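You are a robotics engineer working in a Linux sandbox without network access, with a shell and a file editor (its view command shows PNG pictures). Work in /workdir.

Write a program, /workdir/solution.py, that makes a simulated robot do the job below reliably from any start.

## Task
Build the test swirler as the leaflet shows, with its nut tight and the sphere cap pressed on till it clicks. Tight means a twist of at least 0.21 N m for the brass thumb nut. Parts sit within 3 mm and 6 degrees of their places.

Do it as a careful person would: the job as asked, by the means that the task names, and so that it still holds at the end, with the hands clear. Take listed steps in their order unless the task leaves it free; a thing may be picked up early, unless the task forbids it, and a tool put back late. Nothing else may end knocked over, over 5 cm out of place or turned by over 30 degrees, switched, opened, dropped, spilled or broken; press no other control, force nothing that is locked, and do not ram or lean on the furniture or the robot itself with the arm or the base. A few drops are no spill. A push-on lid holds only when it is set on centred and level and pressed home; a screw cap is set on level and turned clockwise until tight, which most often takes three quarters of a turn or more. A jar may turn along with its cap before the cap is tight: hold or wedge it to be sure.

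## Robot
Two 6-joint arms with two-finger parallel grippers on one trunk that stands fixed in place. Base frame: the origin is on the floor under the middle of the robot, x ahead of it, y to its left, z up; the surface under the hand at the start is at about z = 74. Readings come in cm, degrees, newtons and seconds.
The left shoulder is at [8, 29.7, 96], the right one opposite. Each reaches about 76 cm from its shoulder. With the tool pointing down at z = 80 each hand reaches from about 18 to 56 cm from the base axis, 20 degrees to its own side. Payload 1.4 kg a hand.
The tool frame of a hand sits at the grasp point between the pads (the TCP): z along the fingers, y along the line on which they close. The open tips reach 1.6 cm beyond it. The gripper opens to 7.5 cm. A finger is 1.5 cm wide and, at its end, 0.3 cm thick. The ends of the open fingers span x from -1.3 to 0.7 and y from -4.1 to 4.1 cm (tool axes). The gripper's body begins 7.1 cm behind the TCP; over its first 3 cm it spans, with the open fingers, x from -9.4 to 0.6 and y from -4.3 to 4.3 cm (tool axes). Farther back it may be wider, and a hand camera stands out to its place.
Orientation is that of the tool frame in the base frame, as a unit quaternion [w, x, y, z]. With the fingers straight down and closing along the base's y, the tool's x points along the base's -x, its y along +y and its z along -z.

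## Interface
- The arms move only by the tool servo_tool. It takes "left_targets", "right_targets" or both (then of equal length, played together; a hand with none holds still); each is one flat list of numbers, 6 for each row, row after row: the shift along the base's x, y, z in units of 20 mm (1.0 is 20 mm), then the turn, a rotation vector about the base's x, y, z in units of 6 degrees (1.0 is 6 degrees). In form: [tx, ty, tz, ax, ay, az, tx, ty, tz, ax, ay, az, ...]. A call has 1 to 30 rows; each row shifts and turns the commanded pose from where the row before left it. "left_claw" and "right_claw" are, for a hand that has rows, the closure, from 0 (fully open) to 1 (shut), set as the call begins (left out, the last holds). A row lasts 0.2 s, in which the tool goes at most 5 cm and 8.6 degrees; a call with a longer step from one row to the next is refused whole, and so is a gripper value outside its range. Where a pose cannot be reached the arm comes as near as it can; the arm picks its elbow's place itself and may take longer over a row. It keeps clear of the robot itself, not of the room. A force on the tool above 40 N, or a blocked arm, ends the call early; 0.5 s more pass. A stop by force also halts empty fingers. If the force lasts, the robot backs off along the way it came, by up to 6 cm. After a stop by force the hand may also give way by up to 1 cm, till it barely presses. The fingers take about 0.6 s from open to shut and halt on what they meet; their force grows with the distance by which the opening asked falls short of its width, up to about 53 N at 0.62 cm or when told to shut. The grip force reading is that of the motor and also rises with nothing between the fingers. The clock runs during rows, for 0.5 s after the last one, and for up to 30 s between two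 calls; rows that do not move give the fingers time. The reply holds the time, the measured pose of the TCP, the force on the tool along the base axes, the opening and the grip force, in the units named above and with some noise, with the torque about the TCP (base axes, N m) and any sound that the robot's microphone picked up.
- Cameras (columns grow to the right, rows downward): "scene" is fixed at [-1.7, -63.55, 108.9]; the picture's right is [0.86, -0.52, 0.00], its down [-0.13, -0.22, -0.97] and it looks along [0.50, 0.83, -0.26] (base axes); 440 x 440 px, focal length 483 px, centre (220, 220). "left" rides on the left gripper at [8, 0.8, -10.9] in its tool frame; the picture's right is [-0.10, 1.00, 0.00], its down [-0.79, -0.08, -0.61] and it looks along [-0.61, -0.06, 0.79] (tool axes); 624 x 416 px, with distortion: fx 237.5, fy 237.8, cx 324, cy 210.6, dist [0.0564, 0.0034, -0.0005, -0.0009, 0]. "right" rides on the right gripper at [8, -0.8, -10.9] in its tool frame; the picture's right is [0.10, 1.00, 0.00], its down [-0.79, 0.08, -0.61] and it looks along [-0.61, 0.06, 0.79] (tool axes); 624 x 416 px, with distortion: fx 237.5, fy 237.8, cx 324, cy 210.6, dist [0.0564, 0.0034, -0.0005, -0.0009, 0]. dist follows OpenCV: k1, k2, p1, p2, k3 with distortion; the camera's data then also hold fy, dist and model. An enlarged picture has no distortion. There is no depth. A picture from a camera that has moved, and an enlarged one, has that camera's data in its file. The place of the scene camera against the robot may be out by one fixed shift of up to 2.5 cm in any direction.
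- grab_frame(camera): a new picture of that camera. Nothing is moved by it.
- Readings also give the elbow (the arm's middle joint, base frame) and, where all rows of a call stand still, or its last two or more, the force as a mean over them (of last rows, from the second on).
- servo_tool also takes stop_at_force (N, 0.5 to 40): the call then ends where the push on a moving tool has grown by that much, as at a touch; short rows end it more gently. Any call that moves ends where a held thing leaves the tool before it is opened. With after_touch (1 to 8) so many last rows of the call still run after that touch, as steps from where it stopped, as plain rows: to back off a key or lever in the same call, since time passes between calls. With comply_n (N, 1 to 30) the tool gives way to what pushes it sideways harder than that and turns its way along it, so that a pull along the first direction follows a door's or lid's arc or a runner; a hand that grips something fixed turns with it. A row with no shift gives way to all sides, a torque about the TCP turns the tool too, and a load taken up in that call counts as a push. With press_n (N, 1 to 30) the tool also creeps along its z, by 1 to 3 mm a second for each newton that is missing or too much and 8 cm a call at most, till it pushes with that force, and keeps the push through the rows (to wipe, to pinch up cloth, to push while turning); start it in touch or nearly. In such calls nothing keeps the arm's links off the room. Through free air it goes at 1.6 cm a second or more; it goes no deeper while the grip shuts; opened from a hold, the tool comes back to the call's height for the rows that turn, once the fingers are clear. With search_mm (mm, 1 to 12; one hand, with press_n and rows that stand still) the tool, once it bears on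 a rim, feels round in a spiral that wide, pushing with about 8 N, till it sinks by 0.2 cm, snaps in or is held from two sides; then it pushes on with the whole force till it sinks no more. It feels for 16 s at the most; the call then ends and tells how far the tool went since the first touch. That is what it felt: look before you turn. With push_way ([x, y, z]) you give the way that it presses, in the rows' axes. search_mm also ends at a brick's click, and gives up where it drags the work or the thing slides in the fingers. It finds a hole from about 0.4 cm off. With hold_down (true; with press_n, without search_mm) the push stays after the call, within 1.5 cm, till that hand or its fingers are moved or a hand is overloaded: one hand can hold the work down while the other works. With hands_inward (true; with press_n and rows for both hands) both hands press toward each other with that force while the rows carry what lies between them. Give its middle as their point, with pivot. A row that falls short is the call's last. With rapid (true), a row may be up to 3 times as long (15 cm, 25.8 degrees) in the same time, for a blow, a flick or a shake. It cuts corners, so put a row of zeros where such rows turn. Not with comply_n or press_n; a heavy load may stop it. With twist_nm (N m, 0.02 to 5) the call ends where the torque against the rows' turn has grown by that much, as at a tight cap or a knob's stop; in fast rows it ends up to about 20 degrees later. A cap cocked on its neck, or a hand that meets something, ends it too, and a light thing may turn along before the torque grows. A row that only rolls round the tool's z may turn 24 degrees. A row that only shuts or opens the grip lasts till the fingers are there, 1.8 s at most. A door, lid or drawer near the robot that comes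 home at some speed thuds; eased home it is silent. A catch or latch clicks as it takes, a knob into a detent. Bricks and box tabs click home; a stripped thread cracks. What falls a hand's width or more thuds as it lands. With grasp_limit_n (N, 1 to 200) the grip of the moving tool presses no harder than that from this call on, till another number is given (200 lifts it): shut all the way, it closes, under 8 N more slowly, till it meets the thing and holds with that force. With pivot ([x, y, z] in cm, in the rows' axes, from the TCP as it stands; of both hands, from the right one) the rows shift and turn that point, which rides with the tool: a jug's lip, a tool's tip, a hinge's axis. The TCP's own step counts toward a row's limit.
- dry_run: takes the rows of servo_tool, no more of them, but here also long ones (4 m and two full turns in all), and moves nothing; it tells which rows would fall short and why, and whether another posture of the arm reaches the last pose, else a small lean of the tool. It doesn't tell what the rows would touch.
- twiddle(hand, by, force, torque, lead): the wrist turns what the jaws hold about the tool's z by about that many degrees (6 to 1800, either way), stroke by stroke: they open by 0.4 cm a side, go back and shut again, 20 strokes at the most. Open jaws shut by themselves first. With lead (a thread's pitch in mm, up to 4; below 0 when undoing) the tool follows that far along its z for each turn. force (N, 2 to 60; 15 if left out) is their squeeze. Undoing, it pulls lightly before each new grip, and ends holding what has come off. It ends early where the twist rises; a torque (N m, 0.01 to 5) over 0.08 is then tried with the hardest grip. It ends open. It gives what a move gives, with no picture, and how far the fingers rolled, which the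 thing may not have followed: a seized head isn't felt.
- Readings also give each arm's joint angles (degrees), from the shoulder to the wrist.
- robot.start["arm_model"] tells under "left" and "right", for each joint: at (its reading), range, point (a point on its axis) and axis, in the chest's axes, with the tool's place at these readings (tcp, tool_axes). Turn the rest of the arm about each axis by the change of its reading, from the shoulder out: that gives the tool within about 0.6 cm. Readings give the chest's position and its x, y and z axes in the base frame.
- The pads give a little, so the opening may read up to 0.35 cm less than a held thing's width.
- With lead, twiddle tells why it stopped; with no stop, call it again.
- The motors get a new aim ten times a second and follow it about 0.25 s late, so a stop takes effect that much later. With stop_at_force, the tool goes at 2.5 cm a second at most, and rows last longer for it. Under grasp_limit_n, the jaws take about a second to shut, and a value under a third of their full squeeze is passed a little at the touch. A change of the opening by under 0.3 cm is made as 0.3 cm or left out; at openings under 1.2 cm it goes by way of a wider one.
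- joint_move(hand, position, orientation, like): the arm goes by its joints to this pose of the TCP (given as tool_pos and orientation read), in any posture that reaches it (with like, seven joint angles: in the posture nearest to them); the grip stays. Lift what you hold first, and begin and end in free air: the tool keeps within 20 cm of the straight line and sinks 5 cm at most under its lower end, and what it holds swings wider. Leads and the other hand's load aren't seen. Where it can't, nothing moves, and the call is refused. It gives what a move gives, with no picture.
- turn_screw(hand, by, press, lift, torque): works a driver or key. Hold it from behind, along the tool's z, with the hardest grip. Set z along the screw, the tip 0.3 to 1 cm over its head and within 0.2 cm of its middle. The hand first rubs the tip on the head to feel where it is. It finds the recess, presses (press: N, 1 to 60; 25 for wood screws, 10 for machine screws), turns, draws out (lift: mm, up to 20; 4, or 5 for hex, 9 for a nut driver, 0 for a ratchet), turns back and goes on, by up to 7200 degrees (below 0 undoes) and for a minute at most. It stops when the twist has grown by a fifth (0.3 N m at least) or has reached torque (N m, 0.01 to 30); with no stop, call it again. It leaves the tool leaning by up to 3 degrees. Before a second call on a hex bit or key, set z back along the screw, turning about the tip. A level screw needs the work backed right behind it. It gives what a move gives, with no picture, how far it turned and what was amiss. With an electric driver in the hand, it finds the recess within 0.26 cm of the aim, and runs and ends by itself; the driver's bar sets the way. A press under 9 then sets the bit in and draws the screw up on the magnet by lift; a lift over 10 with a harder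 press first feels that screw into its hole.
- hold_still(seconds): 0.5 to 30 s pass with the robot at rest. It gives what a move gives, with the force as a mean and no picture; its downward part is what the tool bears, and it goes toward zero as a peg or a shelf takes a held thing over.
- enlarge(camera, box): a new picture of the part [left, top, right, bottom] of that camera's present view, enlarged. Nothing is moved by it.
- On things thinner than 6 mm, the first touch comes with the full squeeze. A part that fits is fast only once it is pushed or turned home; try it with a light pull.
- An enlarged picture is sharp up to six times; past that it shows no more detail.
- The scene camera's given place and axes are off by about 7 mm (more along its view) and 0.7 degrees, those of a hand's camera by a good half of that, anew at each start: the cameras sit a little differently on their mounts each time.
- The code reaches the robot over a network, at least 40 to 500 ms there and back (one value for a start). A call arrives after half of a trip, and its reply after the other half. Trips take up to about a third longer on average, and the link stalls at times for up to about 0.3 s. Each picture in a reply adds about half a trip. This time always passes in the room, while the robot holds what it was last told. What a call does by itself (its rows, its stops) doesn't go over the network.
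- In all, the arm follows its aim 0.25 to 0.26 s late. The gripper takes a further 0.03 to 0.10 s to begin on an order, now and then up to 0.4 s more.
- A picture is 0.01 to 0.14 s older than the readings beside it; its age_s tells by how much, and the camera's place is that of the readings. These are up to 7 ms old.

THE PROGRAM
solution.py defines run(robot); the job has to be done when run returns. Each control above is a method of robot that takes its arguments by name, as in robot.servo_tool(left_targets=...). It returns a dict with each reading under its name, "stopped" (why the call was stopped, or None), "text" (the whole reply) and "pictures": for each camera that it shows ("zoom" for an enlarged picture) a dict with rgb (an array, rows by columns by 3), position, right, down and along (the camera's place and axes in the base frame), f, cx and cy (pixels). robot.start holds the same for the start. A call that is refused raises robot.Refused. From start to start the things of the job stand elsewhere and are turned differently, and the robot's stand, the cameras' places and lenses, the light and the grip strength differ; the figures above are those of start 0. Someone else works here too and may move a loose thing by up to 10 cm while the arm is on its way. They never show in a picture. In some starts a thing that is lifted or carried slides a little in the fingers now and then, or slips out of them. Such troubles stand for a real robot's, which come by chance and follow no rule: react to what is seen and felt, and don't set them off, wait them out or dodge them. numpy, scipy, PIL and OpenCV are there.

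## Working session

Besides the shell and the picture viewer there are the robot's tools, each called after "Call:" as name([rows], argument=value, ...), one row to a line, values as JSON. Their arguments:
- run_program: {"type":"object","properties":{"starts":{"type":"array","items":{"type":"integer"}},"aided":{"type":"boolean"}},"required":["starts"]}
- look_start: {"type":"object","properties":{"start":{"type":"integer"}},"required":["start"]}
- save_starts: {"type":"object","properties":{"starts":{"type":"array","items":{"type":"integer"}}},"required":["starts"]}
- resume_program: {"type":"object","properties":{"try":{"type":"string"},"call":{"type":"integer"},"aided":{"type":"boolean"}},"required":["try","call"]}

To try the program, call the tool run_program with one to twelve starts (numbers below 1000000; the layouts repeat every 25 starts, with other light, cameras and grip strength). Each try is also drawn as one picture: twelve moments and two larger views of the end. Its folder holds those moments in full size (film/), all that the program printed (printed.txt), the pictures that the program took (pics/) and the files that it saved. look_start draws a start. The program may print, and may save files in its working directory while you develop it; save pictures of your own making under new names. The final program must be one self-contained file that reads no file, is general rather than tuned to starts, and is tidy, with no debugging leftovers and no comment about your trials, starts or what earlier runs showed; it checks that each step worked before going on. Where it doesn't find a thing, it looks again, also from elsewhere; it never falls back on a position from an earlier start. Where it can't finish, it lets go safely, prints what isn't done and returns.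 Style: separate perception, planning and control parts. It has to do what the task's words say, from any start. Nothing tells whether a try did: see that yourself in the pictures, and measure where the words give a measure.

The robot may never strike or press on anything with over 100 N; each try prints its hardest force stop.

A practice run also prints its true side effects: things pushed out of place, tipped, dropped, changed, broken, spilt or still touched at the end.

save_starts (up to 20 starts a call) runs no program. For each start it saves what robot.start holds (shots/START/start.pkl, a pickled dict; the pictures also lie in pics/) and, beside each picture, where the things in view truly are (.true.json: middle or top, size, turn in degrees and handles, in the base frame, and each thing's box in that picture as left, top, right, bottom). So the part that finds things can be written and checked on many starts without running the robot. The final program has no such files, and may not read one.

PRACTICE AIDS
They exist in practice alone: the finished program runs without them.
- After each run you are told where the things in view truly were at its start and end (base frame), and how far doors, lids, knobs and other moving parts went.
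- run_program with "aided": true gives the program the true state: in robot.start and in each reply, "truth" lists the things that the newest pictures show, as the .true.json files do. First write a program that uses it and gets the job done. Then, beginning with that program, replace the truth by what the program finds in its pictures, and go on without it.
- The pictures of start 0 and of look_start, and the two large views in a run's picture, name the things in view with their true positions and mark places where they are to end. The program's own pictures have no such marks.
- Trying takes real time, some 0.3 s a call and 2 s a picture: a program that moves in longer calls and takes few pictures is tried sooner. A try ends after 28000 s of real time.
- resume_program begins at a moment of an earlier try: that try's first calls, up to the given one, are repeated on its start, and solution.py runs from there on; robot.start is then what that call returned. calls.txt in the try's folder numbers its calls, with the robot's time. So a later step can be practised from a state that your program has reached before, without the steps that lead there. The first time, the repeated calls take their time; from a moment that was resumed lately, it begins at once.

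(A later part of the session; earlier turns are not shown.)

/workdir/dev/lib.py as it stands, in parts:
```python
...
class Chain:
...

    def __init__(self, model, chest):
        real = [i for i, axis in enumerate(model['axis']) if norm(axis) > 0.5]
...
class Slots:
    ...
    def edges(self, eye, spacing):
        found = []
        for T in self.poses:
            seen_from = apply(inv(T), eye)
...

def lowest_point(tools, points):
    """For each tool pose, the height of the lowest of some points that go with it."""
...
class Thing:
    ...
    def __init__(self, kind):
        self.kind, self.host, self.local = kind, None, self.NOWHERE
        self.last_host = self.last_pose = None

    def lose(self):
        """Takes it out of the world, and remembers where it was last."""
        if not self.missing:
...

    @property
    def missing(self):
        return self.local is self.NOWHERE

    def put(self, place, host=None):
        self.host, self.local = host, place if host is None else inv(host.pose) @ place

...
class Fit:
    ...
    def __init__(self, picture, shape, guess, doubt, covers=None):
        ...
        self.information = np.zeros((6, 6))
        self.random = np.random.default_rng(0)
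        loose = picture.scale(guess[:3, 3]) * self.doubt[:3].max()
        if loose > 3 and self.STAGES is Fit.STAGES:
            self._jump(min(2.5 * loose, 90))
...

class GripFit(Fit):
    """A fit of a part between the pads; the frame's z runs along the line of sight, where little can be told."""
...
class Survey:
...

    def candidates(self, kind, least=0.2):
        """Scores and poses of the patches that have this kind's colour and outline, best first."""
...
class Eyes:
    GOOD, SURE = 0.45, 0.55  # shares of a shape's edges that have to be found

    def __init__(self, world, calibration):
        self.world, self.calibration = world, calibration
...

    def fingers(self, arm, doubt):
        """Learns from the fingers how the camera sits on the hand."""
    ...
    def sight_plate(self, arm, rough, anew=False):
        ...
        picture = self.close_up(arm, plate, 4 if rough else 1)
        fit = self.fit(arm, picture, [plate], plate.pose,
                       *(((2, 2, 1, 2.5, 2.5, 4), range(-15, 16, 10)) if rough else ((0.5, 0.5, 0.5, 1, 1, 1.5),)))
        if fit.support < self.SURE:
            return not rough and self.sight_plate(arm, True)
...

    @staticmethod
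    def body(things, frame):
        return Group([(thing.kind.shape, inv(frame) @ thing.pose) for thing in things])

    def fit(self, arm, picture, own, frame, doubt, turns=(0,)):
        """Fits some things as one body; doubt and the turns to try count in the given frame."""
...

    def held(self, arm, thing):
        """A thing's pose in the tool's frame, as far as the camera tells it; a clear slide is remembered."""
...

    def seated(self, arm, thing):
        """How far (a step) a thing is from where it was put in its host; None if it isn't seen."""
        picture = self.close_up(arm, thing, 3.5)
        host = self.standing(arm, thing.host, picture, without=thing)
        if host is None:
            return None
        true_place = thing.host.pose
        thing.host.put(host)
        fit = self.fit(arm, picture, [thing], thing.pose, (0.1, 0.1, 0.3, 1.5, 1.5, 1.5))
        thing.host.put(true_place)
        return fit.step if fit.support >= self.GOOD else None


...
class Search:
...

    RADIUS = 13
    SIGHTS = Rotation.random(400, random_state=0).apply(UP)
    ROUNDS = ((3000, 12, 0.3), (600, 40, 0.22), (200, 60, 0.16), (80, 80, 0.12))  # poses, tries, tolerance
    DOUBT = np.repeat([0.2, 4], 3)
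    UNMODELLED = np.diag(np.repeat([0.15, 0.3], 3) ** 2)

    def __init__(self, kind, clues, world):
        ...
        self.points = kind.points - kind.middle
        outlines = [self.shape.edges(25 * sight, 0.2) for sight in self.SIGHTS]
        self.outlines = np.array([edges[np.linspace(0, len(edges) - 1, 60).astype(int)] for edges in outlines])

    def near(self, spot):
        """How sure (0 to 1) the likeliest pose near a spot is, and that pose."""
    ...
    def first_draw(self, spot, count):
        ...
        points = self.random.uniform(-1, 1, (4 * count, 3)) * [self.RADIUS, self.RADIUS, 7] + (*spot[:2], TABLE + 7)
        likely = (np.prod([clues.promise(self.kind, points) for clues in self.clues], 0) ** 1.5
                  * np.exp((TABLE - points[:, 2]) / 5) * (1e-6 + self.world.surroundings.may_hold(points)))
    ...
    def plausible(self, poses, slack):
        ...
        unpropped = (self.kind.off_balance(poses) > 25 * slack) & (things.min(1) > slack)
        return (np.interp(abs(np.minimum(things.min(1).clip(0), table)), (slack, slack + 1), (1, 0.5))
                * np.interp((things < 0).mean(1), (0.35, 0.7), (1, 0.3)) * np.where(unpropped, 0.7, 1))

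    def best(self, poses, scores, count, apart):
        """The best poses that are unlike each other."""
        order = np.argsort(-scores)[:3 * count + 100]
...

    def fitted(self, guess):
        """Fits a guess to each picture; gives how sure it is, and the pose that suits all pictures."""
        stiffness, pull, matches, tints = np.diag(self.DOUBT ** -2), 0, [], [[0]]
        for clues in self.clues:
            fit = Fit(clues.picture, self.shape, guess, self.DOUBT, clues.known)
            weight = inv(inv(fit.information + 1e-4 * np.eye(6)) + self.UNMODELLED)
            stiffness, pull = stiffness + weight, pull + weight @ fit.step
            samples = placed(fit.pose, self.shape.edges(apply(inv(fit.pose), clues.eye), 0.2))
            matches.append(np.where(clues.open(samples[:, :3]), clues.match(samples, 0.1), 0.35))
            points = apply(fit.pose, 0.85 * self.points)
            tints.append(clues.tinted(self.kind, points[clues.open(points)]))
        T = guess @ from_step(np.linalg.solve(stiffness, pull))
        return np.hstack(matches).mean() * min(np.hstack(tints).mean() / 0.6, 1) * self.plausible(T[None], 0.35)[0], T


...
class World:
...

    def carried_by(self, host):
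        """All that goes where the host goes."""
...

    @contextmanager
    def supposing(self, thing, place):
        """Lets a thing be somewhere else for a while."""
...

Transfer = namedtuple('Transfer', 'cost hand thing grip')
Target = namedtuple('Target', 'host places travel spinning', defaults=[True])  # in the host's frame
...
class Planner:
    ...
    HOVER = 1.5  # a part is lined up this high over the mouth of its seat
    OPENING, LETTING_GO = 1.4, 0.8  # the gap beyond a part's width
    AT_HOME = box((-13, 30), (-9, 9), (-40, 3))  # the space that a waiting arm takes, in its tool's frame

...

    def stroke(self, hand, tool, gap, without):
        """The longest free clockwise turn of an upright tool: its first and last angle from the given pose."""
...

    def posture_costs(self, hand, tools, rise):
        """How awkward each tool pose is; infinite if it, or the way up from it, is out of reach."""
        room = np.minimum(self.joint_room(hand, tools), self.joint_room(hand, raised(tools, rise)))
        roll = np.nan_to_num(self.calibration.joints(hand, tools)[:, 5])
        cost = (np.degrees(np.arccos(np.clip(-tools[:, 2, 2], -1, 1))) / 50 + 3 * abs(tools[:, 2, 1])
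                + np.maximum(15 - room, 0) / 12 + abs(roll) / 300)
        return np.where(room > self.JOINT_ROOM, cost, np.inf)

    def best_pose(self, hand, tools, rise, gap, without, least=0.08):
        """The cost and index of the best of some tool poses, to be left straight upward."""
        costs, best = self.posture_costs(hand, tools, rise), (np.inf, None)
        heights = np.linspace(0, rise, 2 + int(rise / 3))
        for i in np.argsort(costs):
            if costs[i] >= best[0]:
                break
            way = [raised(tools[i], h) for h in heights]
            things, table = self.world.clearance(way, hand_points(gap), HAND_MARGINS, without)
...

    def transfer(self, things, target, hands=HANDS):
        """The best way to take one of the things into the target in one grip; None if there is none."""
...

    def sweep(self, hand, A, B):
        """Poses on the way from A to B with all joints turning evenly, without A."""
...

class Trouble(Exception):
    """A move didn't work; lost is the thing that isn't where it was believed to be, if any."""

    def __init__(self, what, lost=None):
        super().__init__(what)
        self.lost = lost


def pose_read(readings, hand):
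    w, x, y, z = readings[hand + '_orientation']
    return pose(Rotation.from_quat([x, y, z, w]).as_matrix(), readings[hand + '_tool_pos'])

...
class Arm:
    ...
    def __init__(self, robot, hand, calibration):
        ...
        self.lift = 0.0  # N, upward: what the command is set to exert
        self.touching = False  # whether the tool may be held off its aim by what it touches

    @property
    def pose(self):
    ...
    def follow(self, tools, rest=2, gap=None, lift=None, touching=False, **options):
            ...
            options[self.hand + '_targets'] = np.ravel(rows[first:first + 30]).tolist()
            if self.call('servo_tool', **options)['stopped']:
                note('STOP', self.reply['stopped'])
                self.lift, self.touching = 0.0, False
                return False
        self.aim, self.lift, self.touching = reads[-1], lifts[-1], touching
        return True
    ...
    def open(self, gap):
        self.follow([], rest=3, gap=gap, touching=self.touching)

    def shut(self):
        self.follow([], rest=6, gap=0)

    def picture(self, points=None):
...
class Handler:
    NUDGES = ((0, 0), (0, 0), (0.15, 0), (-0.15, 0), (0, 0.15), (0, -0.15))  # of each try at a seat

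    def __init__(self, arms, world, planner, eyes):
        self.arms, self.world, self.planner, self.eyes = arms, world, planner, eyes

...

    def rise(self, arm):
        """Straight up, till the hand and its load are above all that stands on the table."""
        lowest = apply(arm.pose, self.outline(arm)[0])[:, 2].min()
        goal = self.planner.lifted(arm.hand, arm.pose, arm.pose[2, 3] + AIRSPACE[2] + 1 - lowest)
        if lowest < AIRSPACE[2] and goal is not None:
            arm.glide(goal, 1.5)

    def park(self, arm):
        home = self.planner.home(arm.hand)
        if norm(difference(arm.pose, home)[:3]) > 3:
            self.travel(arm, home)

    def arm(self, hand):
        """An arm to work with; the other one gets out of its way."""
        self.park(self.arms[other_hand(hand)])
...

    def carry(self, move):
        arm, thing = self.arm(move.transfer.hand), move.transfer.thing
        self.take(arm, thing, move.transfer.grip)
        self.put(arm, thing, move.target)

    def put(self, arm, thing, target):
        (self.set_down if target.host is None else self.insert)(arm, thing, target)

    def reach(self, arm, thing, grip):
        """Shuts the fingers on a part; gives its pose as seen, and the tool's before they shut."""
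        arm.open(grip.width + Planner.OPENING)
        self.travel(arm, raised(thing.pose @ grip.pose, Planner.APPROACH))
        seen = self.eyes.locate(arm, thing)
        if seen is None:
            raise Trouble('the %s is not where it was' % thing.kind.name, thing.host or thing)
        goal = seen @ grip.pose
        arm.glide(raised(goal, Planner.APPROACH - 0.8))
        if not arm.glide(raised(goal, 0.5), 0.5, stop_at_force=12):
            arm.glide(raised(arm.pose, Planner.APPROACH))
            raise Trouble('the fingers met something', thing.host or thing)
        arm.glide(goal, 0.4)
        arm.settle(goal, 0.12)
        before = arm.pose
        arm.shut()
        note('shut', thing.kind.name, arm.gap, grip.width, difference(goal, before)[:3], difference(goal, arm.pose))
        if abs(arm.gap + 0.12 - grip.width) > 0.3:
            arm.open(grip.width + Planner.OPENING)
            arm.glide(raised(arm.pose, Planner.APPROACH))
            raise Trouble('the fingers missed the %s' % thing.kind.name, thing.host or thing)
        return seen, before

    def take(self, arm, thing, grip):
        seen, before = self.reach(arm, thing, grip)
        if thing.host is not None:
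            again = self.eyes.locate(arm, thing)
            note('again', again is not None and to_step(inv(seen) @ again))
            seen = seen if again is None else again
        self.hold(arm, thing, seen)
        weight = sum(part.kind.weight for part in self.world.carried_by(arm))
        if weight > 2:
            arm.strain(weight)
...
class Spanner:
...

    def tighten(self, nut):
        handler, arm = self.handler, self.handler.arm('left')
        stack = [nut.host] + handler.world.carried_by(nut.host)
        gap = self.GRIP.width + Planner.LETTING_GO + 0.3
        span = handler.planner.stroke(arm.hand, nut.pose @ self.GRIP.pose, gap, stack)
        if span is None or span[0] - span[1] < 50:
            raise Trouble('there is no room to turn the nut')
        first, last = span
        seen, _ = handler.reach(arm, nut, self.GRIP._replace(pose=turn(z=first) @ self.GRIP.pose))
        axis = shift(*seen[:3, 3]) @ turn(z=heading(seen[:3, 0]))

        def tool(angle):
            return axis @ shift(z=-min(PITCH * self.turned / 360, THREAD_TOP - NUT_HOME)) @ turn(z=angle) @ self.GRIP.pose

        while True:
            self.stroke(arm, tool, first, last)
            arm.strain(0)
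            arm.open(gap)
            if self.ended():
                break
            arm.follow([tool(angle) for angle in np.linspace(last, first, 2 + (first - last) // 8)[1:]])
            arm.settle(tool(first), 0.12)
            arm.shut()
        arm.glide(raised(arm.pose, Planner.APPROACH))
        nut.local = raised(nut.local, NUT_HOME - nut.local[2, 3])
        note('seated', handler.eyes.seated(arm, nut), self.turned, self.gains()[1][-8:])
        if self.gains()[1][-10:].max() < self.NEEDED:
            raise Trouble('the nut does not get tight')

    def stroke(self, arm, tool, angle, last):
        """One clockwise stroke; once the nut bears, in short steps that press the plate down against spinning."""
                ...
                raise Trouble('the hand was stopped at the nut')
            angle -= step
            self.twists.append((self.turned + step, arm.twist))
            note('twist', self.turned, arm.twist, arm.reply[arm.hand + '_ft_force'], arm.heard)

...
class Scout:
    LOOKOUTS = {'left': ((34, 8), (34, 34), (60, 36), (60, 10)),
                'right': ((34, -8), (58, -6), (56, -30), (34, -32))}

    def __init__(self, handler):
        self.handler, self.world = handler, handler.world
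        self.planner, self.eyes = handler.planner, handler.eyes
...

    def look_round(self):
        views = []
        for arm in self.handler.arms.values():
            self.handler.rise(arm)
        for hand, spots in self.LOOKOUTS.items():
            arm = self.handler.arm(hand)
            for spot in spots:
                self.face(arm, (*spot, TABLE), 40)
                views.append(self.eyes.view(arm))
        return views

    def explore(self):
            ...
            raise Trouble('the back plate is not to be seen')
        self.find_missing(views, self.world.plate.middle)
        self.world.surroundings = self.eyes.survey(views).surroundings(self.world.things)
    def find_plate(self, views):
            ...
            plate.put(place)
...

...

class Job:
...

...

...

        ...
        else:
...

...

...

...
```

```bash
cd /workdir; ls runs/024_start0 | head -30; ls shots | head -30; dev/brief.sh runs/024_start0 runs/024_start3
```

```text
calls.txt
eyes
film
film.png
fits
log.pkl
notes.txt
pics
printed.txt
s0.pkl
s116.pkl
s140.pkl
s161.pkl
s189.pkl
s209.pkl
s228.pkl
s266.pkl
s289.pkl
s307.pkl
s325.pkl
s343.pkl
s354.pkl
s357.pkl
s387.pkl
s408.pkl
s430.pkl
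s449.pkl
s453.pkl
s474.pkl
s489.pkl
0
1
10
11
2
3
4
5
6
7
8
9
=== runs/024_start0

94 hub(62,18)l c1.9 w2.0 l35/35 >plate in0.2 h0.0 s(0.14 -0.02 -0.01 0)
116 vane(37,35)l c0.3 w0.5 l0/0 >plate in0.5 s(0.03 -0.01 0.19 0)
140 vane(41,34)l c0.4 w0.5 l0/0 >plate slid(0.27 -0.32 -1) in0.5 s(0.04 -0.01 0.13 1)
161 vane(44,32)l c0.5 w0.5 l0/0 >plate slid(0.27 -0.56 -2) slid(-0.21 0.41 1) in1.4 in0.4 s(0.03 -0.00 0.09 0)
189 vane(48,31)l c0.5 w0.5 l0/0 >plate in0.5 s(0.08 0.00 0.15 1)
209 vane(51,37)l c0.7 w3.6 l0/0 >plate in0.5 s(0.02 0.01 0.05 1)
228 vane(47,39)l c0.7 w3.6 l0/0 >plate slid(0.18 -0.32 -2) in1.7 in1.6 in0.6 s(0.01 -0.03 0.15 1)
266 vane(54,36)l c0.9 w0.5 l0/0 >plate in0.5 s(0.04 0.01 0.14 0)
289 vane(43,40)l c0.8 w3.6 l15/15 >rack in0.2 s(-0.02 0.07 -0.12 0)
307 vane(44,32)l c1.9 w3.6 l0/0 >plate in0.3 s(0.01 -0.00 0.08 1)
325 vane(40,42)l c1.5 w3.6 l15/15 >rack slid(-0.26 0.24 0) in0.2 s(-0.04 0.02 -0.13 1)
343 vane(41,34)l c2.1 w0.5 l25/25 >plate slid(-0.19 -0.06 -7) {353 !! TROUBLE the vane is not in the fingers} slid(0.57 0.28 -2) slid(-0.20 -0.05 -7) {356 !! TROUBLE the vane is not in the fingers} slid(-0.11 -0.10 -10) slid(0.28 0.17 8) in1.2 in0.9 in0.1 s(-0.05 -0.04 0.11 1)
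387 vane(45,33)l c1.9 w0.5 l15/15 >plate in0.4 s(0.07 0.04 0.23 0)
408 shroud(50,-6)l c1.5 w5.2 l25/25 >plate in0.1 h-0.0 s(0.11 0.11 0.04 0)
430 plug(35,-14)l c1.0 w2.2 l15/15 >plate in-0.2 h-0.0 s(-0.04 -0.05 -0.00 0)
449 collar(50,-27)r c0.8 w2.2 l0/0 >(32,0,0) {453 !! TROUBLE the collar is not where it was}
474 collar(45,-29)r c3.0 w2.2 l25/25 >(31,-9,0)
489 collar(31,-9)l c0.6 w2.2 l0/0 >plate {489 !! TROUBLE no free way for the right arm}
489 collar(31,-9)l c0.6 w2.2 l0/0 >plate {489 !! TROUBLE no free way for the right arm}
489 collar(31,-9)l c0.6 w2.2 l0/0 >plate {489 !! TROUBLE no free way for the right arm}
489 collar(31,-9)l c0.6 w2.2 l0/0 >plate {489 !! TROUBLE no free way for the right arm}
489 collar(31,-9)l c0.6 w2.2 l0/0 >plate {489 !! TROUBLE no free way for the right arm}
489 collar(31,-9)l c0.6 w2.2 l0/0 >plate {489 !! TROUBLE no free way for the right arm}
489 collar(31,-9)l c0.6 w2.2 l0/0 >plate {489 !! TROUBLE no free way for the right arm}
489 collar(31,-9)l c0.6 w2.2 l0/0 >plate {489 !! TROUBLE no free way for the right arm}
489 collar(31,-9)l c0.6 w2.2 l0/0 >plate {489 !! TROUBLE no free way for the right arm}
489 ## end 1040.80 cpu 114.40
=== runs/024_start3

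96 plate(55,14)l c1.5 w0.8 l25/25 >(45,17,0)
113 hub(31,24)l c1.3 w2.0 l25/25 >plate in0.0 h0.1 s(0.00 -0.04 0.05 0)
133 vane(39,35)l c0.2 w0.5 l0/0 >plate slid(0.40 -0.63 -2) in1.9 in1.9 slid(-0.31 0.67 1) in0.4 s(0.04 -0.01 0.20 1)
177 vane(52,36)l c0.2 w0.5 l0/0 >plate in0.5 s(0.06 -0.04 0.18 1)
203 vane(43,34)l c0.3 w0.5 l0/0 >plate in0.4 s(0.04 0.00 0.17 0)
221 vane(46,32)l c0.4 w0.5 l0/0 >plate in0.4 s(0.04 -0.01 0.14 0)
242 vane(50,30)l c0.6 w0.5 l0/0 >plate in0.4 s(0.04 -0.01 0.11 0)
261 vane(49,38)l c0.7 w3.6 l0/0 >plate in0.3 s(0.02 -0.00 0.09 0)
283 vane(46,40)l c1.9 w3.6 l0/0 >plate in0.4 s(0.03 -0.00 0.06 1)
304 vane(56,35)l c0.8 w3.6 l15/15 >rack in0.2 s(-0.01 0.09 0.14 2)
324 vane(50,30)l c0.9 w0.5 l0/0 >plate in1.3 in0.4 s(0.03 0.00 0.17 1)
355 vane(42,42)l c0.9 w3.6 l15/15 >rack in0.1 s(0.05 0.09 -0.22 0)
375 plate(45,17)l c1.0 w0.8 l0/0 >(45,17,140)
391 vane(42,34)l c0.5 w0.5 l0/0 >plate in0.4 s(0.02 0.02 0.11 1)
414 shroud(48,-7)l c1.3 w5.2 l25/25 >plate in0.3 h-0.1 s(0.02 0.03 0.04 0)
441 plug(34,11)l c0.3 w2.2 l0/0 >plate in0.2 h-0.0 s(0.02 0.01 -0.04 0)
462 collar(62,-2)r c2.9 w2.2 l35/35 >(34,9,0)
478 collar(34,9)l c0.4 w2.2 l0/0 >plate in-0.3 h-0.1 s(-0.01 0.02 -0.07 1)
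500 nut(36,-21)l c1.7 w3.0 l35/35 >plate in1.4 in0.2 h-0.0 s(-0.09 0.03 0.01 0) s(-0.03 0.11 0.09 0) turned 2304 gain 0.35
651 cap(35,-5)l c2.1 w2.0 l22/65 >plate in0.3 {672 HEARD snap} {672 pressed 12 snap [0.6, -1.5, 10.3]} s(-0.01 0.00 0.03 1)
677 ## end 1359.50 cpu 125.47
```

```bash
cd /workdir; python3 - <<'E'
import pickle
for s,a,b in ((5,272,286),(7,103,116),(0,347,362)):
    L=pickle.load(open('runs/024_start%d/log.pkl'%s,'rb'))
    print('--',s)
    for n,name,kw,r in L:
        if a<=n<=b: print(n,name,{k:(v if 'targets' not in k else len(v)//6) for k,v in kw.items()},r.get('left_tool_pos'),r.get('left_finger_gap'),r.get('left_finger_force'),r.get('stopped'),r.get('heard',''))
E
grep -n -B12 -m1 "TROUBLE" runs/024_start5/notes.txt | cut -c1-160
```

```text
-- 5
272 servo_tool {'left_targets': 3} [43.8, 34.33, 80.58] 1.89 0.1 None 
273 servo_tool {'stop_at_force': 12, 'left_targets': 7} [43.83, 34.36, 78.28] 1.89 0.0 None 
274 servo_tool {'left_targets': 4} [43.86, 34.45, 77.94] 1.89 0.1 None 
275 servo_tool {'left_targets': 3} [43.75, 34.41, 77.89] 1.89 0.0 None 
276 servo_tool {'left_claw': 1.0, 'left_targets': 6} [43.79, 34.44, 77.85] 0.4 56.8 None 
277 servo_tool {'left_targets': 8} [43.55, 34.46, 80.93] 0.4 56.1 None 
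278 enlarge {'camera': 'left', 'box': [263, 155, 403, 249]} None None None None 
279 enlarge {'camera': 'left', 'box': [263, 155, 403, 249]} None None None None 
280 servo_tool {'left_targets': 4} [43.56, 34.46, 80.94] 0.4 55.7 None 
281 enlarge {'camera': 'left', 'box': [263, 155, 403, 249]} None None None None 
282 enlarge {'camera': 'left', 'box': [263, 155, 403, 249]} None None None None 
283 servo_tool {'left_targets': 4} [43.55, 34.45, 81.07] 0.4 56.0 None 
284 enlarge {'camera': 'left', 'box': [263, 155, 403, 249]} None None None None 
285 enlarge {'camera': 'left', 'box': [263, 155, 403, 249]} None None None None 
286 servo_tool {'left_targets': 4} [43.55, 34.44, 81.07] 0.4 55.9 None 
-- 7
103 servo_tool {'stop_at_force': 12, 'left_targets': 7} [48.4, 4.62, 86.23] 2.18 0.0 None 
104 servo_tool {'left_targets': 4} [48.44, 4.66, 85.8] 2.18 0.0 None 
105 servo_tool {'left_claw': 1.0, 'left_targets': 6} [48.42, 4.7, 85.71] 0.73 53.5 None 
106 servo_tool {'left_targets': 8} [48.54, 4.71, 85.95] 0.73 54.1 None 
107 servo_tool {'left_targets': 5} [47.67, 5.17, 86.52] 0.7 54.5 None 
108 servo_tool {'left_targets': 9} [41.43, 6.97, 87.46] 0.7 53.8 None 
109 enlarge {'camera': 'left', 'box': [125, 0, 514, 259]} None None None None 
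110 enlarge {'camera': 'left', 'box': [125, 0, 514, 259]} None None None None 
111 servo_tool {'left_targets': 4} [41.44, 6.95, 87.48] 0.73 54.6 None 
112 servo_tool {'left_targets': 6} [46.42, 5.12, 87.97] 0.73 54.3 None 
113 enlarge {'camera': 'left', 'box': [125, 0, 514, 259]} None None None None 
114 enlarge {'camera': 'left', 'box': [125, 0, 514, 259]} None None None None 
115 servo_tool {'left_targets': 4} [46.42, 5.13, 87.96] 0.73 53.4 None 
116 servo_tool {'left_targets': 4} [46.24, 5.22, 87.93] 0.73 54.0 None 
-- 0
347 servo_tool {'left_targets': 4} [40.36, 33.13, 80.58] 1.9 0.1 None 
348 servo_tool {'stop_at_force': 12, 'left_targets': 7} [40.36, 33.07, 78.28] 1.9 0.0 None 
349 servo_tool {'left_targets': 3} [40.38, 33.14, 77.94] 1.9 0.1 None 
350 servo_tool {'left_claw': 1.0, 'left_targets': 6} [40.46, 33.19, 77.93] 0.4 52.7 None 
351 servo_tool {'left_targets': 8} [40.12, 33.21, 81.02] 0.4 52.4 None 
352 enlarge {'camera': 'left', 'box': [256, 158, 407, 258]} None None None None 
353 enlarge {'camera': 'left', 'box': [256, 158, 407, 258]} None None None None 
354 servo_tool {'left_targets': 4} [40.13, 33.21, 81.03] 0.4 53.1 None 
355 enlarge {'camera': 'left', 'box': [256, 158, 407, 258]} None None None None 
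356 enlarge {'camera': 'left', 'box': [256, 158, 407, 258]} None None None None 
357 servo_tool {'left_targets': 4} [40.15, 33.2, 81.04] 0.4 53.1 None 
358 enlarge {'camera': 'left', 'box': [256, 158, 407, 258]} None None None None 
359 servo_tool {'left_targets': 5} [40.71, 33.12, 82.17] 0.4 52.8 None 
360 enlarge {'camera': 'left', 'box': [211, 53, 516, 256]} None None None None 
361 enlarge {'camera': 'left', 'box': [259, 161, 403, 257]} None None None None 
362 servo_tool {'left_targets': 4} [40.35, 33.08, 80.3] 0.4 53.1 None 
163-267   fit back plate 0.65 908 [0.03 -0.02 0.02 -0.60 0.59 0.13]
164-267   fit vane 0.64 300 [0.01 0.02 0.06 1.00 -0.27 0.04]
165-267 seated [0.01 0.02 0.06 1.00 -0.27 0.04]
166-267 ## clock 505.70 cpu 61.29 vane put on
167-267 == vane [43.55 34.75 76.44] left cost 1.56 w 0.50 lean 25.00 25.00 to back plate
168-271   fit rack 0.49 783 [0.05 0.13 0.07 0.89 0.27 0.26]
169-276 shut vane 0.40 0.50 [-0.06 0.10 0.07] [-0.02 0.13 0.03 0.15 -0.09 0.08]
170-277 lifted [-0.20 0.05 3.03 0.20 0.60 0.21] [-0.3, -0.4, -0.3]
171-278   options [0.45 0.15 -0.08 -1.44] [0.18 -0.24 -0.06 -3.00] [0.14 -0.06 -0.39 -1.61] [0.18 -0.42 0.33 -3.25] [0.13 -0.19 -0.07 -0.96]
172-278   fit held vane 0.41 475 [0.15 0.01 -0.08 0.41 -1.44 -0.05]
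173-279   options [0.50 0.15 -0.08 -1.20] [0.27 -0.17 -0.22 -2.48] [0.24 -0.03 -0.41 0.66] [0.21 -0.34 0.32 0.12] [0.20 -0.16 -0.13 0.24]
174-279   fit held vane 0.39 475 [0.15 -0.02 -0.08 -0.40 -1.20 0.26]
175:279 !! TROUBLE the vane is not in the fingers
```

```bash
cd /workdir; dev/brief.sh runs/024_start{3,9,10,11} runs/025_start{3,9,10,11} runs/02[13]_* | grep -E "^===|cap\(|shroud\(|plug\(" | cut -c1-260; dev/brief.sh runs/024_start6 | grep -E "shroud|plug" | cut -c1-330; grep -n "def headings" -A6 bak/src_025/e_kit.py; grep -n "spins" bak/src_025/e_kit.py
```

```text
=== runs/024_start3
414 shroud(48,-7)l c1.3 w5.2 l25/25 >plate in0.3 h-0.1 s(0.02 0.03 0.04 0)
441 plug(34,11)l c0.3 w2.2 l0/0 >plate in0.2 h-0.0 s(0.02 0.01 -0.04 0)
651 cap(35,-5)l c2.1 w2.0 l22/65 >plate in0.3 {672 HEARD snap} {672 pressed 12 snap [0.6, -1.5, 10.3]} s(-0.01 0.00 0.03 1)
=== runs/024_start9
464 shroud(54,-24)r c1.1 w5.2 l15/15 >(48,0,0)
479 shroud(48,0)l c1.3 w5.2 l15/15 >plate in0.1 h0.0 s(0.08 0.06 0.06 0)
504 plug(38,8)l c0.1 w2.2 l0/0 >plate in0.3 h-0.0 s(-0.03 0.00 0.01 0)
718 cap(38,-21)l c2.0 w2.0 l32/55 >plate in1.1 in1.0 in0.9 in0.5 {761 HEARD snap} {761 pressed 9 snap [0.0, -1.1, 8.7]} s(-0.10 -0.02 0.11 0)
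=== runs/024_start10
98 cap(46,13)l c1.0 w2.0 l0/87 >(33,4,0)
524 shroud(53,-5)l c1.6 w5.2 l35/35 >plate {536 !! TROUBLE the back plate is not where it was} {537 !! TROUBLE the left camera cannot be brought to bear}
564 shroud(48,-6)l c1.3 w5.2 l25/25 >plate in0.3 h-0.0 s(-0.01 0.05 0.05 0)
584 plug(35,14)l c0.5 w2.2 l0/0 >plate in0.3 h0.0 s(0.02 0.02 -0.01 0)
771 cap(35,4)l c2.1 w2.0 l0/87 >plate in1.1 in1.1 in1.3 in1.0 in1.1 in1.1 {836 !! TROUBLE the sphere cap does not go in}
844 cap(36,0)l c1.9 w2.0 l0/87 >plate in1.2 in1.1 in1.2 in0.8 in1.1 in1.1 {908 !! TROUBLE the sphere cap does not go in}
915 cap(36,0)l c1.9 w2.0 l0/87 >plate in1.2 in1.1 in1.3 in1.0 in1.1 in1.1 {976 !! TROUBLE the sphere cap does not go in}
983 cap(36,0)l c1.9 w2.0 l0/87 >plate in0.4 {1009 pressed 24  [0.8, -1.9, 12.9]} in1.1 in1.2 in0.9 in1.1 in1.1 {1055 !! TROUBLE the sphere cap does not go in}
1062 cap(36,0)l c1.9 w2.0 l0/87 >plate in0.2 {1087 pressed 24  [0.7, -1.4, 13.0]} in1.1 in1.2 in1.0 in1.1 in1.1 {1133 !! TROUBLE the sphere cap does not go in}
1140 cap(36,0)l c1.9 w2.0 l0/87 >plate in1.2 in1.1 in1.2 in1.0 in1.1 in1.1 {1201 !! TROUBLE the sphere cap does not go in}
1208 cap(36,0)l c1.9 w2.0 l0/87 >plate in0.6 {1234 pressed 24  [0.9, -1.7, 13.2]} in1.1 in0.5 {1256 HEARD snap} {1256 pressed 12 snap [-0.7, 0.9, 8.1]} s(0.01 0.03 0.02 1)
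=== runs/024_start11
96 cap(41,15)l c0.3 w1.8 l0/87 >(28,-10,0)
398 shroud(47,-7)l c1.3 w5.2 l25/25 >plate in0.3 h0.1 s(0.16 0.16 0.07 0)
421 plug(31,3)l c0.3 w2.2 l0/0 >plate in1.4 in0.3 h0.1 s(0.03 -0.07 -0.01 0)
632 cap(30,-10)l c2.0 w2.0 l0/87 >plate in1.1 in1.0 in1.1 in0.9 in1.1 in0.4 {698 HEARD snap} {698 pressed 12 snap [-0.2, -0.5, 9.2]} s(0.04 -0.06 0.02 1)
=== runs/025_start3
646 shroud(48,-7)l c1.3 w5.2 l25/25 >plate {662 * FEEL shroud off 0.34 travel 9.6 before [0.42 -0.26 9.20] after [0.22 -0.17 1.22 -0.17 0.17 0.13] t 12.60} h0.5 {664 * FEEL shroud at home before [0.44 -0.23 0.51] after [0.66 0.48 0.17 -2.21 -5.21 -0.16] t 17.1
668 plug(34,11)l c0.3 w2.2 l0/0 >plate {678 !! TROUBLE the back plate is not where it was}
704 plug(32,4)l c0.4 w2.2 l0/0 >plate {714 !! TROUBLE the back plate is not where it was}
741 plug(32,4)l c0.4 w2.2 l0/0 >plate {751 !! TROUBLE the back plate is not where it was}
778 plug(32,4)l c0.4 w2.2 l0/0 >plate {788 !! TROUBLE the back plate is not where it was}
815 plug(32,4)l c0.3 w2.2 l0/0 >plate {826 !! TROUBLE the back plate is not where it was}
852 plug(32,4)l c0.4 w2.2 l0/0 >plate {862 !! TROUBLE the back plate is not where it was}
889 plug(32,4)l c0.3 w2.2 l0/0 >plate {899 !! TROUBLE the back plate is not where it was}
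926 plug(32,4)l c0.3 w2.2 l0/0 >plate {937 !! TROUBLE the back plate is not where it was}
964 plug(32,4)l c0.3 w2.2 l0/0 >plate {978 !! TROUBLE the back plate is not where it was}
1005 plug(32,4)l c0.3 w2.2 l0/0 >plate {1015 !! TROUBLE the back plate is not where it was}
1042 plug(32,4)l c0.4 w2.2 l0/0 >plate {1053 !! TROUBLE the back plate is not where it was}
=== runs/025_start9
98 plug(38,8)l c1.3 w2.2 l25/25 >(51,-3,0)
627 shroud(54,-24)r c1.8 w5.2 l15/15 >plate {639 !! TROUBLE the back plate is not where it was} {663 !! TROUBLE there is nowhere to leave the shroud} {664 !! TROUBLE there is nowhere to leave the shroud} {665 !! TROUBLE there is nowhere to leave the shroud} {6
=== runs/025_start10
97 plug(35,14)l c0.4 w2.2 l0/0 >(38,-11,0)
588 shroud(53,-5)l c1.6 w5.2 l35/35 >plate {607 * FEEL shroud off 0.45 travel 9.6 before [0.10 0.49 9.21] after [0.08 0.49 1.23 -0.11 -0.13 0.02] t 12.80 } h0.0 {609 * FEEL shroud at home before [0.22 0.32 0.02] after [0.29 1.04 -0.10 -4.21 -6.74 -2.38] t 17.2
613 plug(38,-11)l c0.5 w2.2 l0/0 >plate {617 !! TROUBLE the neck plug is not where it was}
637 plug(35,-16)l c1.3 w2.2 l0/0 >plate {651 !! TROUBLE the back plate is not where it was}
693 plug(37,-12)l c0.6 w2.2 l0/0 >plate {712 * FEEL neck plug off 0.46 travel 6.2 before [0.51 0.00 5.87] after [0.35 -0.40 5.81 1.36 -2.16 -0.15] t 17} {713 STOP stopped in row 6 (left hand): the force on the tool changed by as much as was asked; the commande
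762 plug(44,-3)l c0.4 w2.2 l0/0 >plate {779 * FEEL neck plug off 0.37 travel 6.2 before [0.33 -0.21 5.86] after [0.15 -0.76 5.77 1.50 -1.60 -0.04] t 1} {780 STOP stopped in row 6 (left hand): the force on the tool changed by as much as was asked; the commanded
829 plug(44,-3)l c0.4 w2.2 l0/0 >plate {847 * FEEL neck plug off 0.38 travel 6.2 before [-0.32 -0.05 5.83] after [-0.43 -0.63 5.73 1.14 -2.48 -0.02] t} {848 STOP stopped in row 6 (left hand): the force on the tool changed by as much as was asked; the commanded
896 plug(44,-3)l c0.4 w2.2 l0/0 >plate {915 * FEEL neck plug off 0.30 travel 6.2 before [-0.03 0.20 5.94] after [-0.16 -0.37 5.75 0.62 -2.62 -0.09] t } {916 STOP stopped in row 6 (left hand): the force on the tool changed by as much as was asked; the commanded
967 plug(44,-3)l c0.4 w2.2 l0/0 >plate {984 * FEEL neck plug off 0.48 travel 6.2 before [-0.41 0.34 5.92] after [-0.45 -0.35 5.75 0.41 -2.99 -0.20] t } {985 STOP stopped in row 6 (left hand): the force on the tool changed by as much as was asked; the commanded
1036 plug(44,-3)l c0.4 w2.2 l0/0 >plate {1051 * FEEL neck plug off 0.34 travel 6.2 before [0.11 -0.37 6.05] after [0.01 -0.78 5.75 1.52 -2.63 0.07] t 1} {1052 STOP stopped in row 6 (left hand): the force on the tool changed by as much as was asked; the command
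1102 plug(44,-3)l c0.4 w2.2 l0/0 >plate {1122 * FEEL neck plug off 0.37 travel 6.2 before [-0.16 0.25 5.87] after [-0.25 -0.25 5.81 0.82 -1.77 -0.25] t} {1123 STOP stopped in row 6 (left hand): the force on the tool changed by as much as was asked; the command
1172 plug(44,-3)l c0.4 w2.2 l0/0 >plate {1190 * FEEL neck plug off 0.32 travel 6.2 before [-0.25 0.14 5.94] after [-0.33 -0.39 5.60 1.04 -2.23 -0.05] t} {1191 STOP stopped in row 6 (left hand): the force on the tool changed by as much as was asked; the command
1236 plug(44,-3)l c0.4 w2.2 l0/0 >plate {1255 * FEEL neck plug off 0.38 travel 6.2 before [0.36 0.30 5.90] after [0.23 -0.28 5.77 0.74 -1.62 -0.05] t 1} {1256 STOP stopped in row 6 (left hand): the force on the tool changed by as much as was asked; the command
=== runs/025_start11
=== runs/021_start8
373 shroud(39,-17)l c1.5 w5.2 l25/25 >plate {374 !! TROUBLE no free way for the left arm}
374 shroud(39,-17)l c1.5 w5.2 l25/25 >plate {375 !! TROUBLE no free way for the left arm}
375 shroud(39,-17)l c1.5 w5.2 l25/25 >plate {386 !! TROUBLE no free way for the left arm}
393 shroud(36,-12)l c1.3 w5.2 l15/15 >plate in0.3 h0.1 s(0.00 0.12 0.03 0)
417 plug(33,17)l c0.5 w2.2 l0/0 >plate in0.4 h-0.0 s(-0.01 -0.04 0.01 0)
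615 cap(37,1)l c2.2 w2.0 l22/65 >plate in0.3 {634 HEARD snap} {634 pressed 12 snap [-4.1, 2.1, 10.4]} s(0.03 -0.02 -0.00 0)
=== runs/023_start9
1031 shroud(48,-7)l c1.4 w5.2 l25/25 >plate in0.3 h0.1 s(-0.08 -0.01 0.32 0)
1053 plug(43,-20)r c1.0 w2.2 l0/0 >plate in0.5 h0.6 in0.4 h0.6 in0.1 h0.6 in0.5 h0.5 in0.1 h0.5 in0.2 h0.5 {1121 !! TROUBLE the neck plug does not go in}
1128 plug(32,-11)l c0.5 w2.2 l0/0 >plate in0.0 h0.5 in0.2 h0.6 in0.3 h0.6 in1.4 in0.2 h0.6 in1.3 {1192 !! TROUBLE the neck plug does not go in}
51:    def headings(self, rest):
52-        """The turns about the vertical that give this resting pose another outline."""
53-        return [0] if self.spins is SPINS and lean(rest) % 180 < 1 else range(0, 180, 10)
54-
55-
56-def bored(outside, bore, recess=(), bevel=0.085):
57-    """A turned part with a chamfered hole right through it, and maybe a recess underneath."""
18:                 spins=SPINS, reversible=False, tilts=TILTS, weight=0.3, lies=(0,)):
26:        self.seats, self.travel, self.spins, self.weight = seats, travel, spins, weight
33:        self.symmetries = np.array(spins + [S @ flip for S in spins if reversible])
36:                             for a in (range(0, 15, 3) if spins is SPINS and lean(T) % 180 else [0])])
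53:        return [0] if self.spins is SPINS and lean(rest) % 180 < 1 else range(0, 180, 10)
82:    spins=[turn()])
93:    spins=[turn(), turn(z=180)], reversible=True, lies=(0, (90, 0), 90))Traceback (most recent call last):
  File "<stdin>", line 3, in <module>
FileNotFoundError: [Errno 2] No such file or directory: 'runs/023_start9/notes.txt'
```

```bash
cd /workdir; cp -r src bak/src_026pre; cat > /tmp/w1.py <<'E'
import sys; sys.path.insert(0,'/tmp')
from sub import sub, between
sub('a_geom.py','from collections import namedtuple','from collections import Counter, namedtuple')
sub('d_hand.py','''def lowest_point(''','''def hull_of(points):
    return points[ConvexHull(points).vertices]


def lowest_point(''')
sub('e_kit.py','''        self.last_host = self.last_pose = None

''','''        self.last_host = self.last_pose = None
        self.aim_off = np.zeros(3)  # makes up for where it has missed its seat

''')
sub('f_fit.py','''class GripFit(Fit):''','''def fused(fits, doubt, unmodelled):
    """The step that suits fits to several pictures, all from one guess; each picture may be off by unmodelled."""
    weights = [inv(inv(fit.information + 1e-4 * np.eye(6)) + np.diag(np.square(unmodelled))) for fit in fits]
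    return np.linalg.solve(np.diag(np.power(doubt, -2.0)) + sum(weights),
                           sum(weight @ fit.step for weight, fit in zip(weights, fits)))


class GripFit(Fit):''')
between('h_survey.py','    def candidates(','        found = []\n','''    def candidates(self, kind, lies, least=0.2):
        """Scores and poses of the patches that have the colour and outline of a part that lies so, best first."""
        table = self.counts[0]
        counts = sum(self.counts[View.NAMES.index(name)] for name in kind.tints if name != 'table')
        low, high = self.BRIGHTNESS.get(kind.colour, (-9, 9))
        poses = [turn(z=angle) @ lie for lie in lies for angle in ([0] if kind.round(lie) else range(0, 180, 10))]
        best, chosen = np.zeros(self.GRID.shape), np.zeros(self.GRID.shape, int)
        for index, T in enumerate(poses):
            inside, band = self._kernels(apply(T, kind.points)[:, :2])
            brightness = self._mean(self.brightness, inside)
            outline = self._mean(self.total - table, inside) + self._mean(table, band) - 1
            score = (outline * np.minimum(self._mean(counts, inside) / 0.6, 1) ** 2
                     * (brightness > low) * (brightness < high))
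            chosen[score > best] = index
            best = np.maximum(best, score)
''')
sub('i_search.py','''    RADIUS = 13
''','','''    UNMODELLED = np.diag(np.repeat([0.15, 0.3], 3) ** 2)
''','''    UNMODELLED = np.repeat([0.15, 0.3], 3)
''','self.shape.edges(25 * sight, 0.2)','self.shape.edges(25 * sight, max(0.2, kind.reach / 14))')
between('i_search.py','    def near(','        likely =','''    def near(self, spot, radius, hunches):
        """How sure (0 to 1) the likeliest pose near a spot is, and that pose; hunches are poses to try as well."""
        poses = self.first_draw(spot, radius, 120000)
        scores = self.scores(poses, 0.4, 4)
        for count, tries, tolerance in self.ROUNDS:
            poses = self.best(poses, scores, count, 0.4)
            for size in (1.3 * tolerance, 0.6 * tolerance):
                poses, scores = self.improved(poses, tries, size, tolerance)
        guesses = [*self.best(poses, scores, 10, 1.0), *(T @ shift(*self.kind.middle) for T in hunches)]
        found = [self.fitted(T) for T in guesses]
        note('  found', *[x for s, T in sorted(found, key=lambda p: -p[0])[:3] for x in (s, T[:3, 3], lean(T))])
        for _ in range(2):
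            found = [self.fitted(max(found, key=lambda pair: pair[0])[1])]
        return found[0][0], found[0][1] @ shift(*-self.kind.middle)

    def first_draw(self, spot, radius, count):
        """Half of the poses are as the part would lie on a level top, half are turned anyhow."""
        points = self.random.uniform(-1, 1, (4 * count, 3)) * [radius, radius, 7] + (*spot[:2], TABLE + 7)
''')
between('i_search.py','        return (np.interp(abs(','    def best(','''        return (np.interp(abs(np.minimum(things.min(1).clip(0), table)), (slack, slack + 1), (1, 0.5))
                * np.interp((things < 0).mean(1), (0.35, 0.7), (1, 0.3)) * np.where(unpropped, 0.7, 1)
                * np.where(self.world.surroundings.may_hold(poses[:, :3, 3]), 1, 0.6))

''')
between('i_search.py','    def fitted(',None,'''    def fitted(self, guess):
        """Fits a guess to each picture; gives how sure it is, and the pose that suits all pictures."""
        fits = [Fit(clues.picture, self.shape, guess, self.DOUBT, clues.known) for clues in self.clues]
        matches, tints = [], [[0]]
        for clues, fit in zip(self.clues, fits):
            samples = placed(fit.pose, self.shape.edges(apply(inv(fit.pose), clues.eye), 0.2))
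            matches.append(np.where(clues.open(samples[:, :3]), clues.match(samples, 0.1), 0.35))
            points = apply(fit.pose, 0.85 * self.points)
            tints.append(clues.tinted(self.kind, points[clues.open(points)]))
        T = guess @ from_step(fused(fits, self.DOUBT, self.UNMODELLED))
        return np.hstack(matches).mean() * min(np.hstack(tints).mean() / 0.6, 1) * self.plausible(T[None], 0.35)[0], T


''')
# eyes
sub('i_eyes.py','''    def fingers(self''','''    def clues(self, arm, spot, radius):
        known = [(thing.kind.shape, thing.pose) for thing in self.world.things if norm(thing.middle - spot) < 30]
        return Clues(arm.picture(spot + ring(radius, 0, 5)[:, :3]), self.view(arm),
                     Group([(hand_shape(arm.gap), arm.pose)] + known), spot)

    def fingers(self''','''        fit = self.fit(arm, picture, [plate], plate.pose,
                       *(((2, 2, 1, 2.5, 2.5, 4), range(-15, 16, 10)) if rough else ((0.5, 0.5, 0.5, 1, 1, 1.5),)))
''','''        if rough:
            fit = self.fit(arm, picture, [plate], plate.pose, (2, 2, 1, 2.5, 2.5, 4), range(-15, 16, 10))
        else:
            fit = self.fit(arm, picture, [plate], plate.pose, (0.5, 0.5, 0.5, 1, 1, 1.5))
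''')
between('i_eyes.py','    def fit(self','    def held(','''    def fit(self, arm, picture, own, frame, doubt, turns=(0,), spots=((0, 0),)):
        """Fits some things as one body; doubt and the turns and spots to begin at count in the given frame."""
        shape, covers = self.body(own, frame), self.covers(arm, picture, own)
        best = max((Fit(picture, shape, frame @ shift(*spot) @ turn(z=angle), doubt, covers)
                    for spot in spots for angle in turns), key=lambda fit: fit.support)
        best.motion = best.pose @ inv(frame)
        shown(picture, best, own[0].kind.name, best.step)
        return best

    def standing(self, arm, thing, picture=None, without=None, doubt=(0.6, 0.6, 0.2, 0.4, 0.4, 2), **beginnings):
        """A loose thing as it is seen from here; None if it isn't about where it was."""
        picture = picture or self.close_up(arm, thing, 1.5)
        own = [part for part in [thing] + self.world.carried_by(thing) if part is not without]
        frame = shift(*thing.middle[:2], TABLE)
        if thing.kind.off_balance(thing.pose) > 1:
            doubt = np.maximum(doubt, (0, 0, 0, 3, 3, 3))
        fit = self.fit(arm, picture, own, frame, doubt, **beginnings)
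        if fit.support < self.GOOD:
            return None
        seen = fit.motion @ thing.pose
        level = shift(*fit.pose[:2, 3], TABLE) @ turn(z=heading(fit.pose[:3, 0]))
        thing.put(level @ inv(frame) @ thing.pose)
        return seen

    def identify(self, arm, thing):
        """Tells whether a thing is truly about where a survey put it, and how it is turned."""
        if thing.kind is PLATE:
            turns = range(0, 360 if self.world.carried_by(thing) else 40, 10)
        else:
            turns = (0,) if thing.kind.round(thing.pose) else (0, -10, 10, 180, 170, 190)
        picture = self.close_up(arm, thing, 2.5)
        return self.standing(arm, thing, picture, doubt=(1, 1, 0.2, 0.4, 0.4, 4), turns=turns) is not None

    def trace(self, arm, host):
        """Follows the plate or the rack to where it may have been pushed."""
        own, frame = [host] + self.world.carried_by(host), shift(*host.middle[:2], TABLE)
        fit = self.fit(arm, self.close_up(arm, host, 10), own, frame, (2, 2, 0.01, 0.01, 0.01, 8),
                       spots=list(itertools.product(range(-8, 9, 4), repeat=2)))
        host.put(fit.motion @ host.pose)

    def locate(self, arm, thing):
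        """Like standing, but also for a thing in a host."""
        if thing.host is None:
            return self.standing(arm, thing)
        seen = self.standing(arm, thing.host, self.close_up(arm, thing, 3.5))
        return None if seen is None else seen @ thing.local

''')
between('i_eyes.py','    def seated(',None,'''    def seated(self, arm, thing):
        """The fit of a thing against its host, from where it was put; None if one of them isn't seen."""
        picture = self.close_up(arm, thing, 3.5)
        host = self.standing(arm, thing.host, picture, without=thing)
        if host is None:
            return None
        picture.camera = thing.host.pose @ inv(host) @ picture.camera
        fit = self.fit(arm, picture, [thing], thing.pose, self.SEAT_DOUBT)
        return fit if fit.support >= self.GOOD else None


''')
sub('i_eyes.py','''that have to be found
''','''that have to be found
    SEAT_DOUBT = (0.2, 0.2, 0.3, 2, 2, 1.5)
''')

# planner
sub('k_plan.py','''    @contextmanager
''','''    def vacant(self, host, kind):
        """The seats of the plate or the slots of the rack that are free for this kind, in the host's frame."""
        places = kind.seats if host is self.plate else [slot @ SUNK for slot in RACK_SLOTS if kind is VANE]
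        filled = [apply(thing.local, kind.middle) for thing in self.all(kind) if thing.host is host]
        return [place for place in places
                if all(norm(apply(place, kind.middle) - middle) > 1.2 for middle in filled)]

    def homes(self, thing):
        """The hosts and poses in which a missing thing may sit; the cap sits only where it has clicked."""
        homes = [(thing.last_host, thing.last_pose)] if isinstance(thing.last_host, Thing) else []
        return homes + [(host, host.pose @ place) for host in (self.plate, self.rack)
                        for place in self.vacant(host, thing.kind) if thing.kind is not CAP]

    def lodge(self, thing, place):
        """Enters a thing that has been found, in a host if it sits in one."""
        home = [(T, host) for host, T in self.homes(thing) if thing.kind.apart(T, place) < 0.5]
        thing.put(*(home[0] if home else [thing.kind.settled(place)]))

    @contextmanager
''',"'cost hand thing grip')","'cost hand thing grip opening key')",
'''    OPENING, LETTING_GO = 1.4, 0.8  # the gap beyond a part's width
''','''    OPENING, TIGHT_OPENING, LETTING_GO = 1.4, 0.8, 0.8  # the gap beyond a part's width
    HAND_HULL = hull_of(hand_points(0.5))
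''','''        self.random = np.random.default_rng(0)
''','''        self.random = np.random.default_rng(0)
        self.setbacks = Counter()  # of the transfers that have gone wrong, by their keys
''','''    def stroke(self''','''    def spread(self, hand, tools, spot, count):
        """Some of the poses, from which a spot is seen from sides as unlike as can be; the first one first."""
        sights, chosen = unit((tools @ self.calibration.mount(hand))[:, :3, 3] - spot), [0]
        while len(chosen) < count:
            chosen.append(np.argmax(norm(sights[:, None] - sights[chosen], axis=2).min(1)))
        return tools[chosen]

    def stroke(self''')
between('k_plan.py','    def posture_costs(','    def best_pose(','''    def posture_costs(self, hand, tools, rise):
        """How awkward each tool pose is; infinite if it, or the way up from it, is out of reach."""
        room = np.minimum(self.joint_room(hand, tools), self.joint_room(hand, raised(tools, rise)))
        roll = np.nan_to_num(self.calibration.joints(hand, tools)[..., 5])
        slant = np.degrees(np.arccos(np.clip(-tools[..., 2, 2], -1, 1)))
        cost = (slant / 50 + (np.maximum(slant - 45, 0) / 25) ** 2 + 3 * abs(tools[..., 2, 1])
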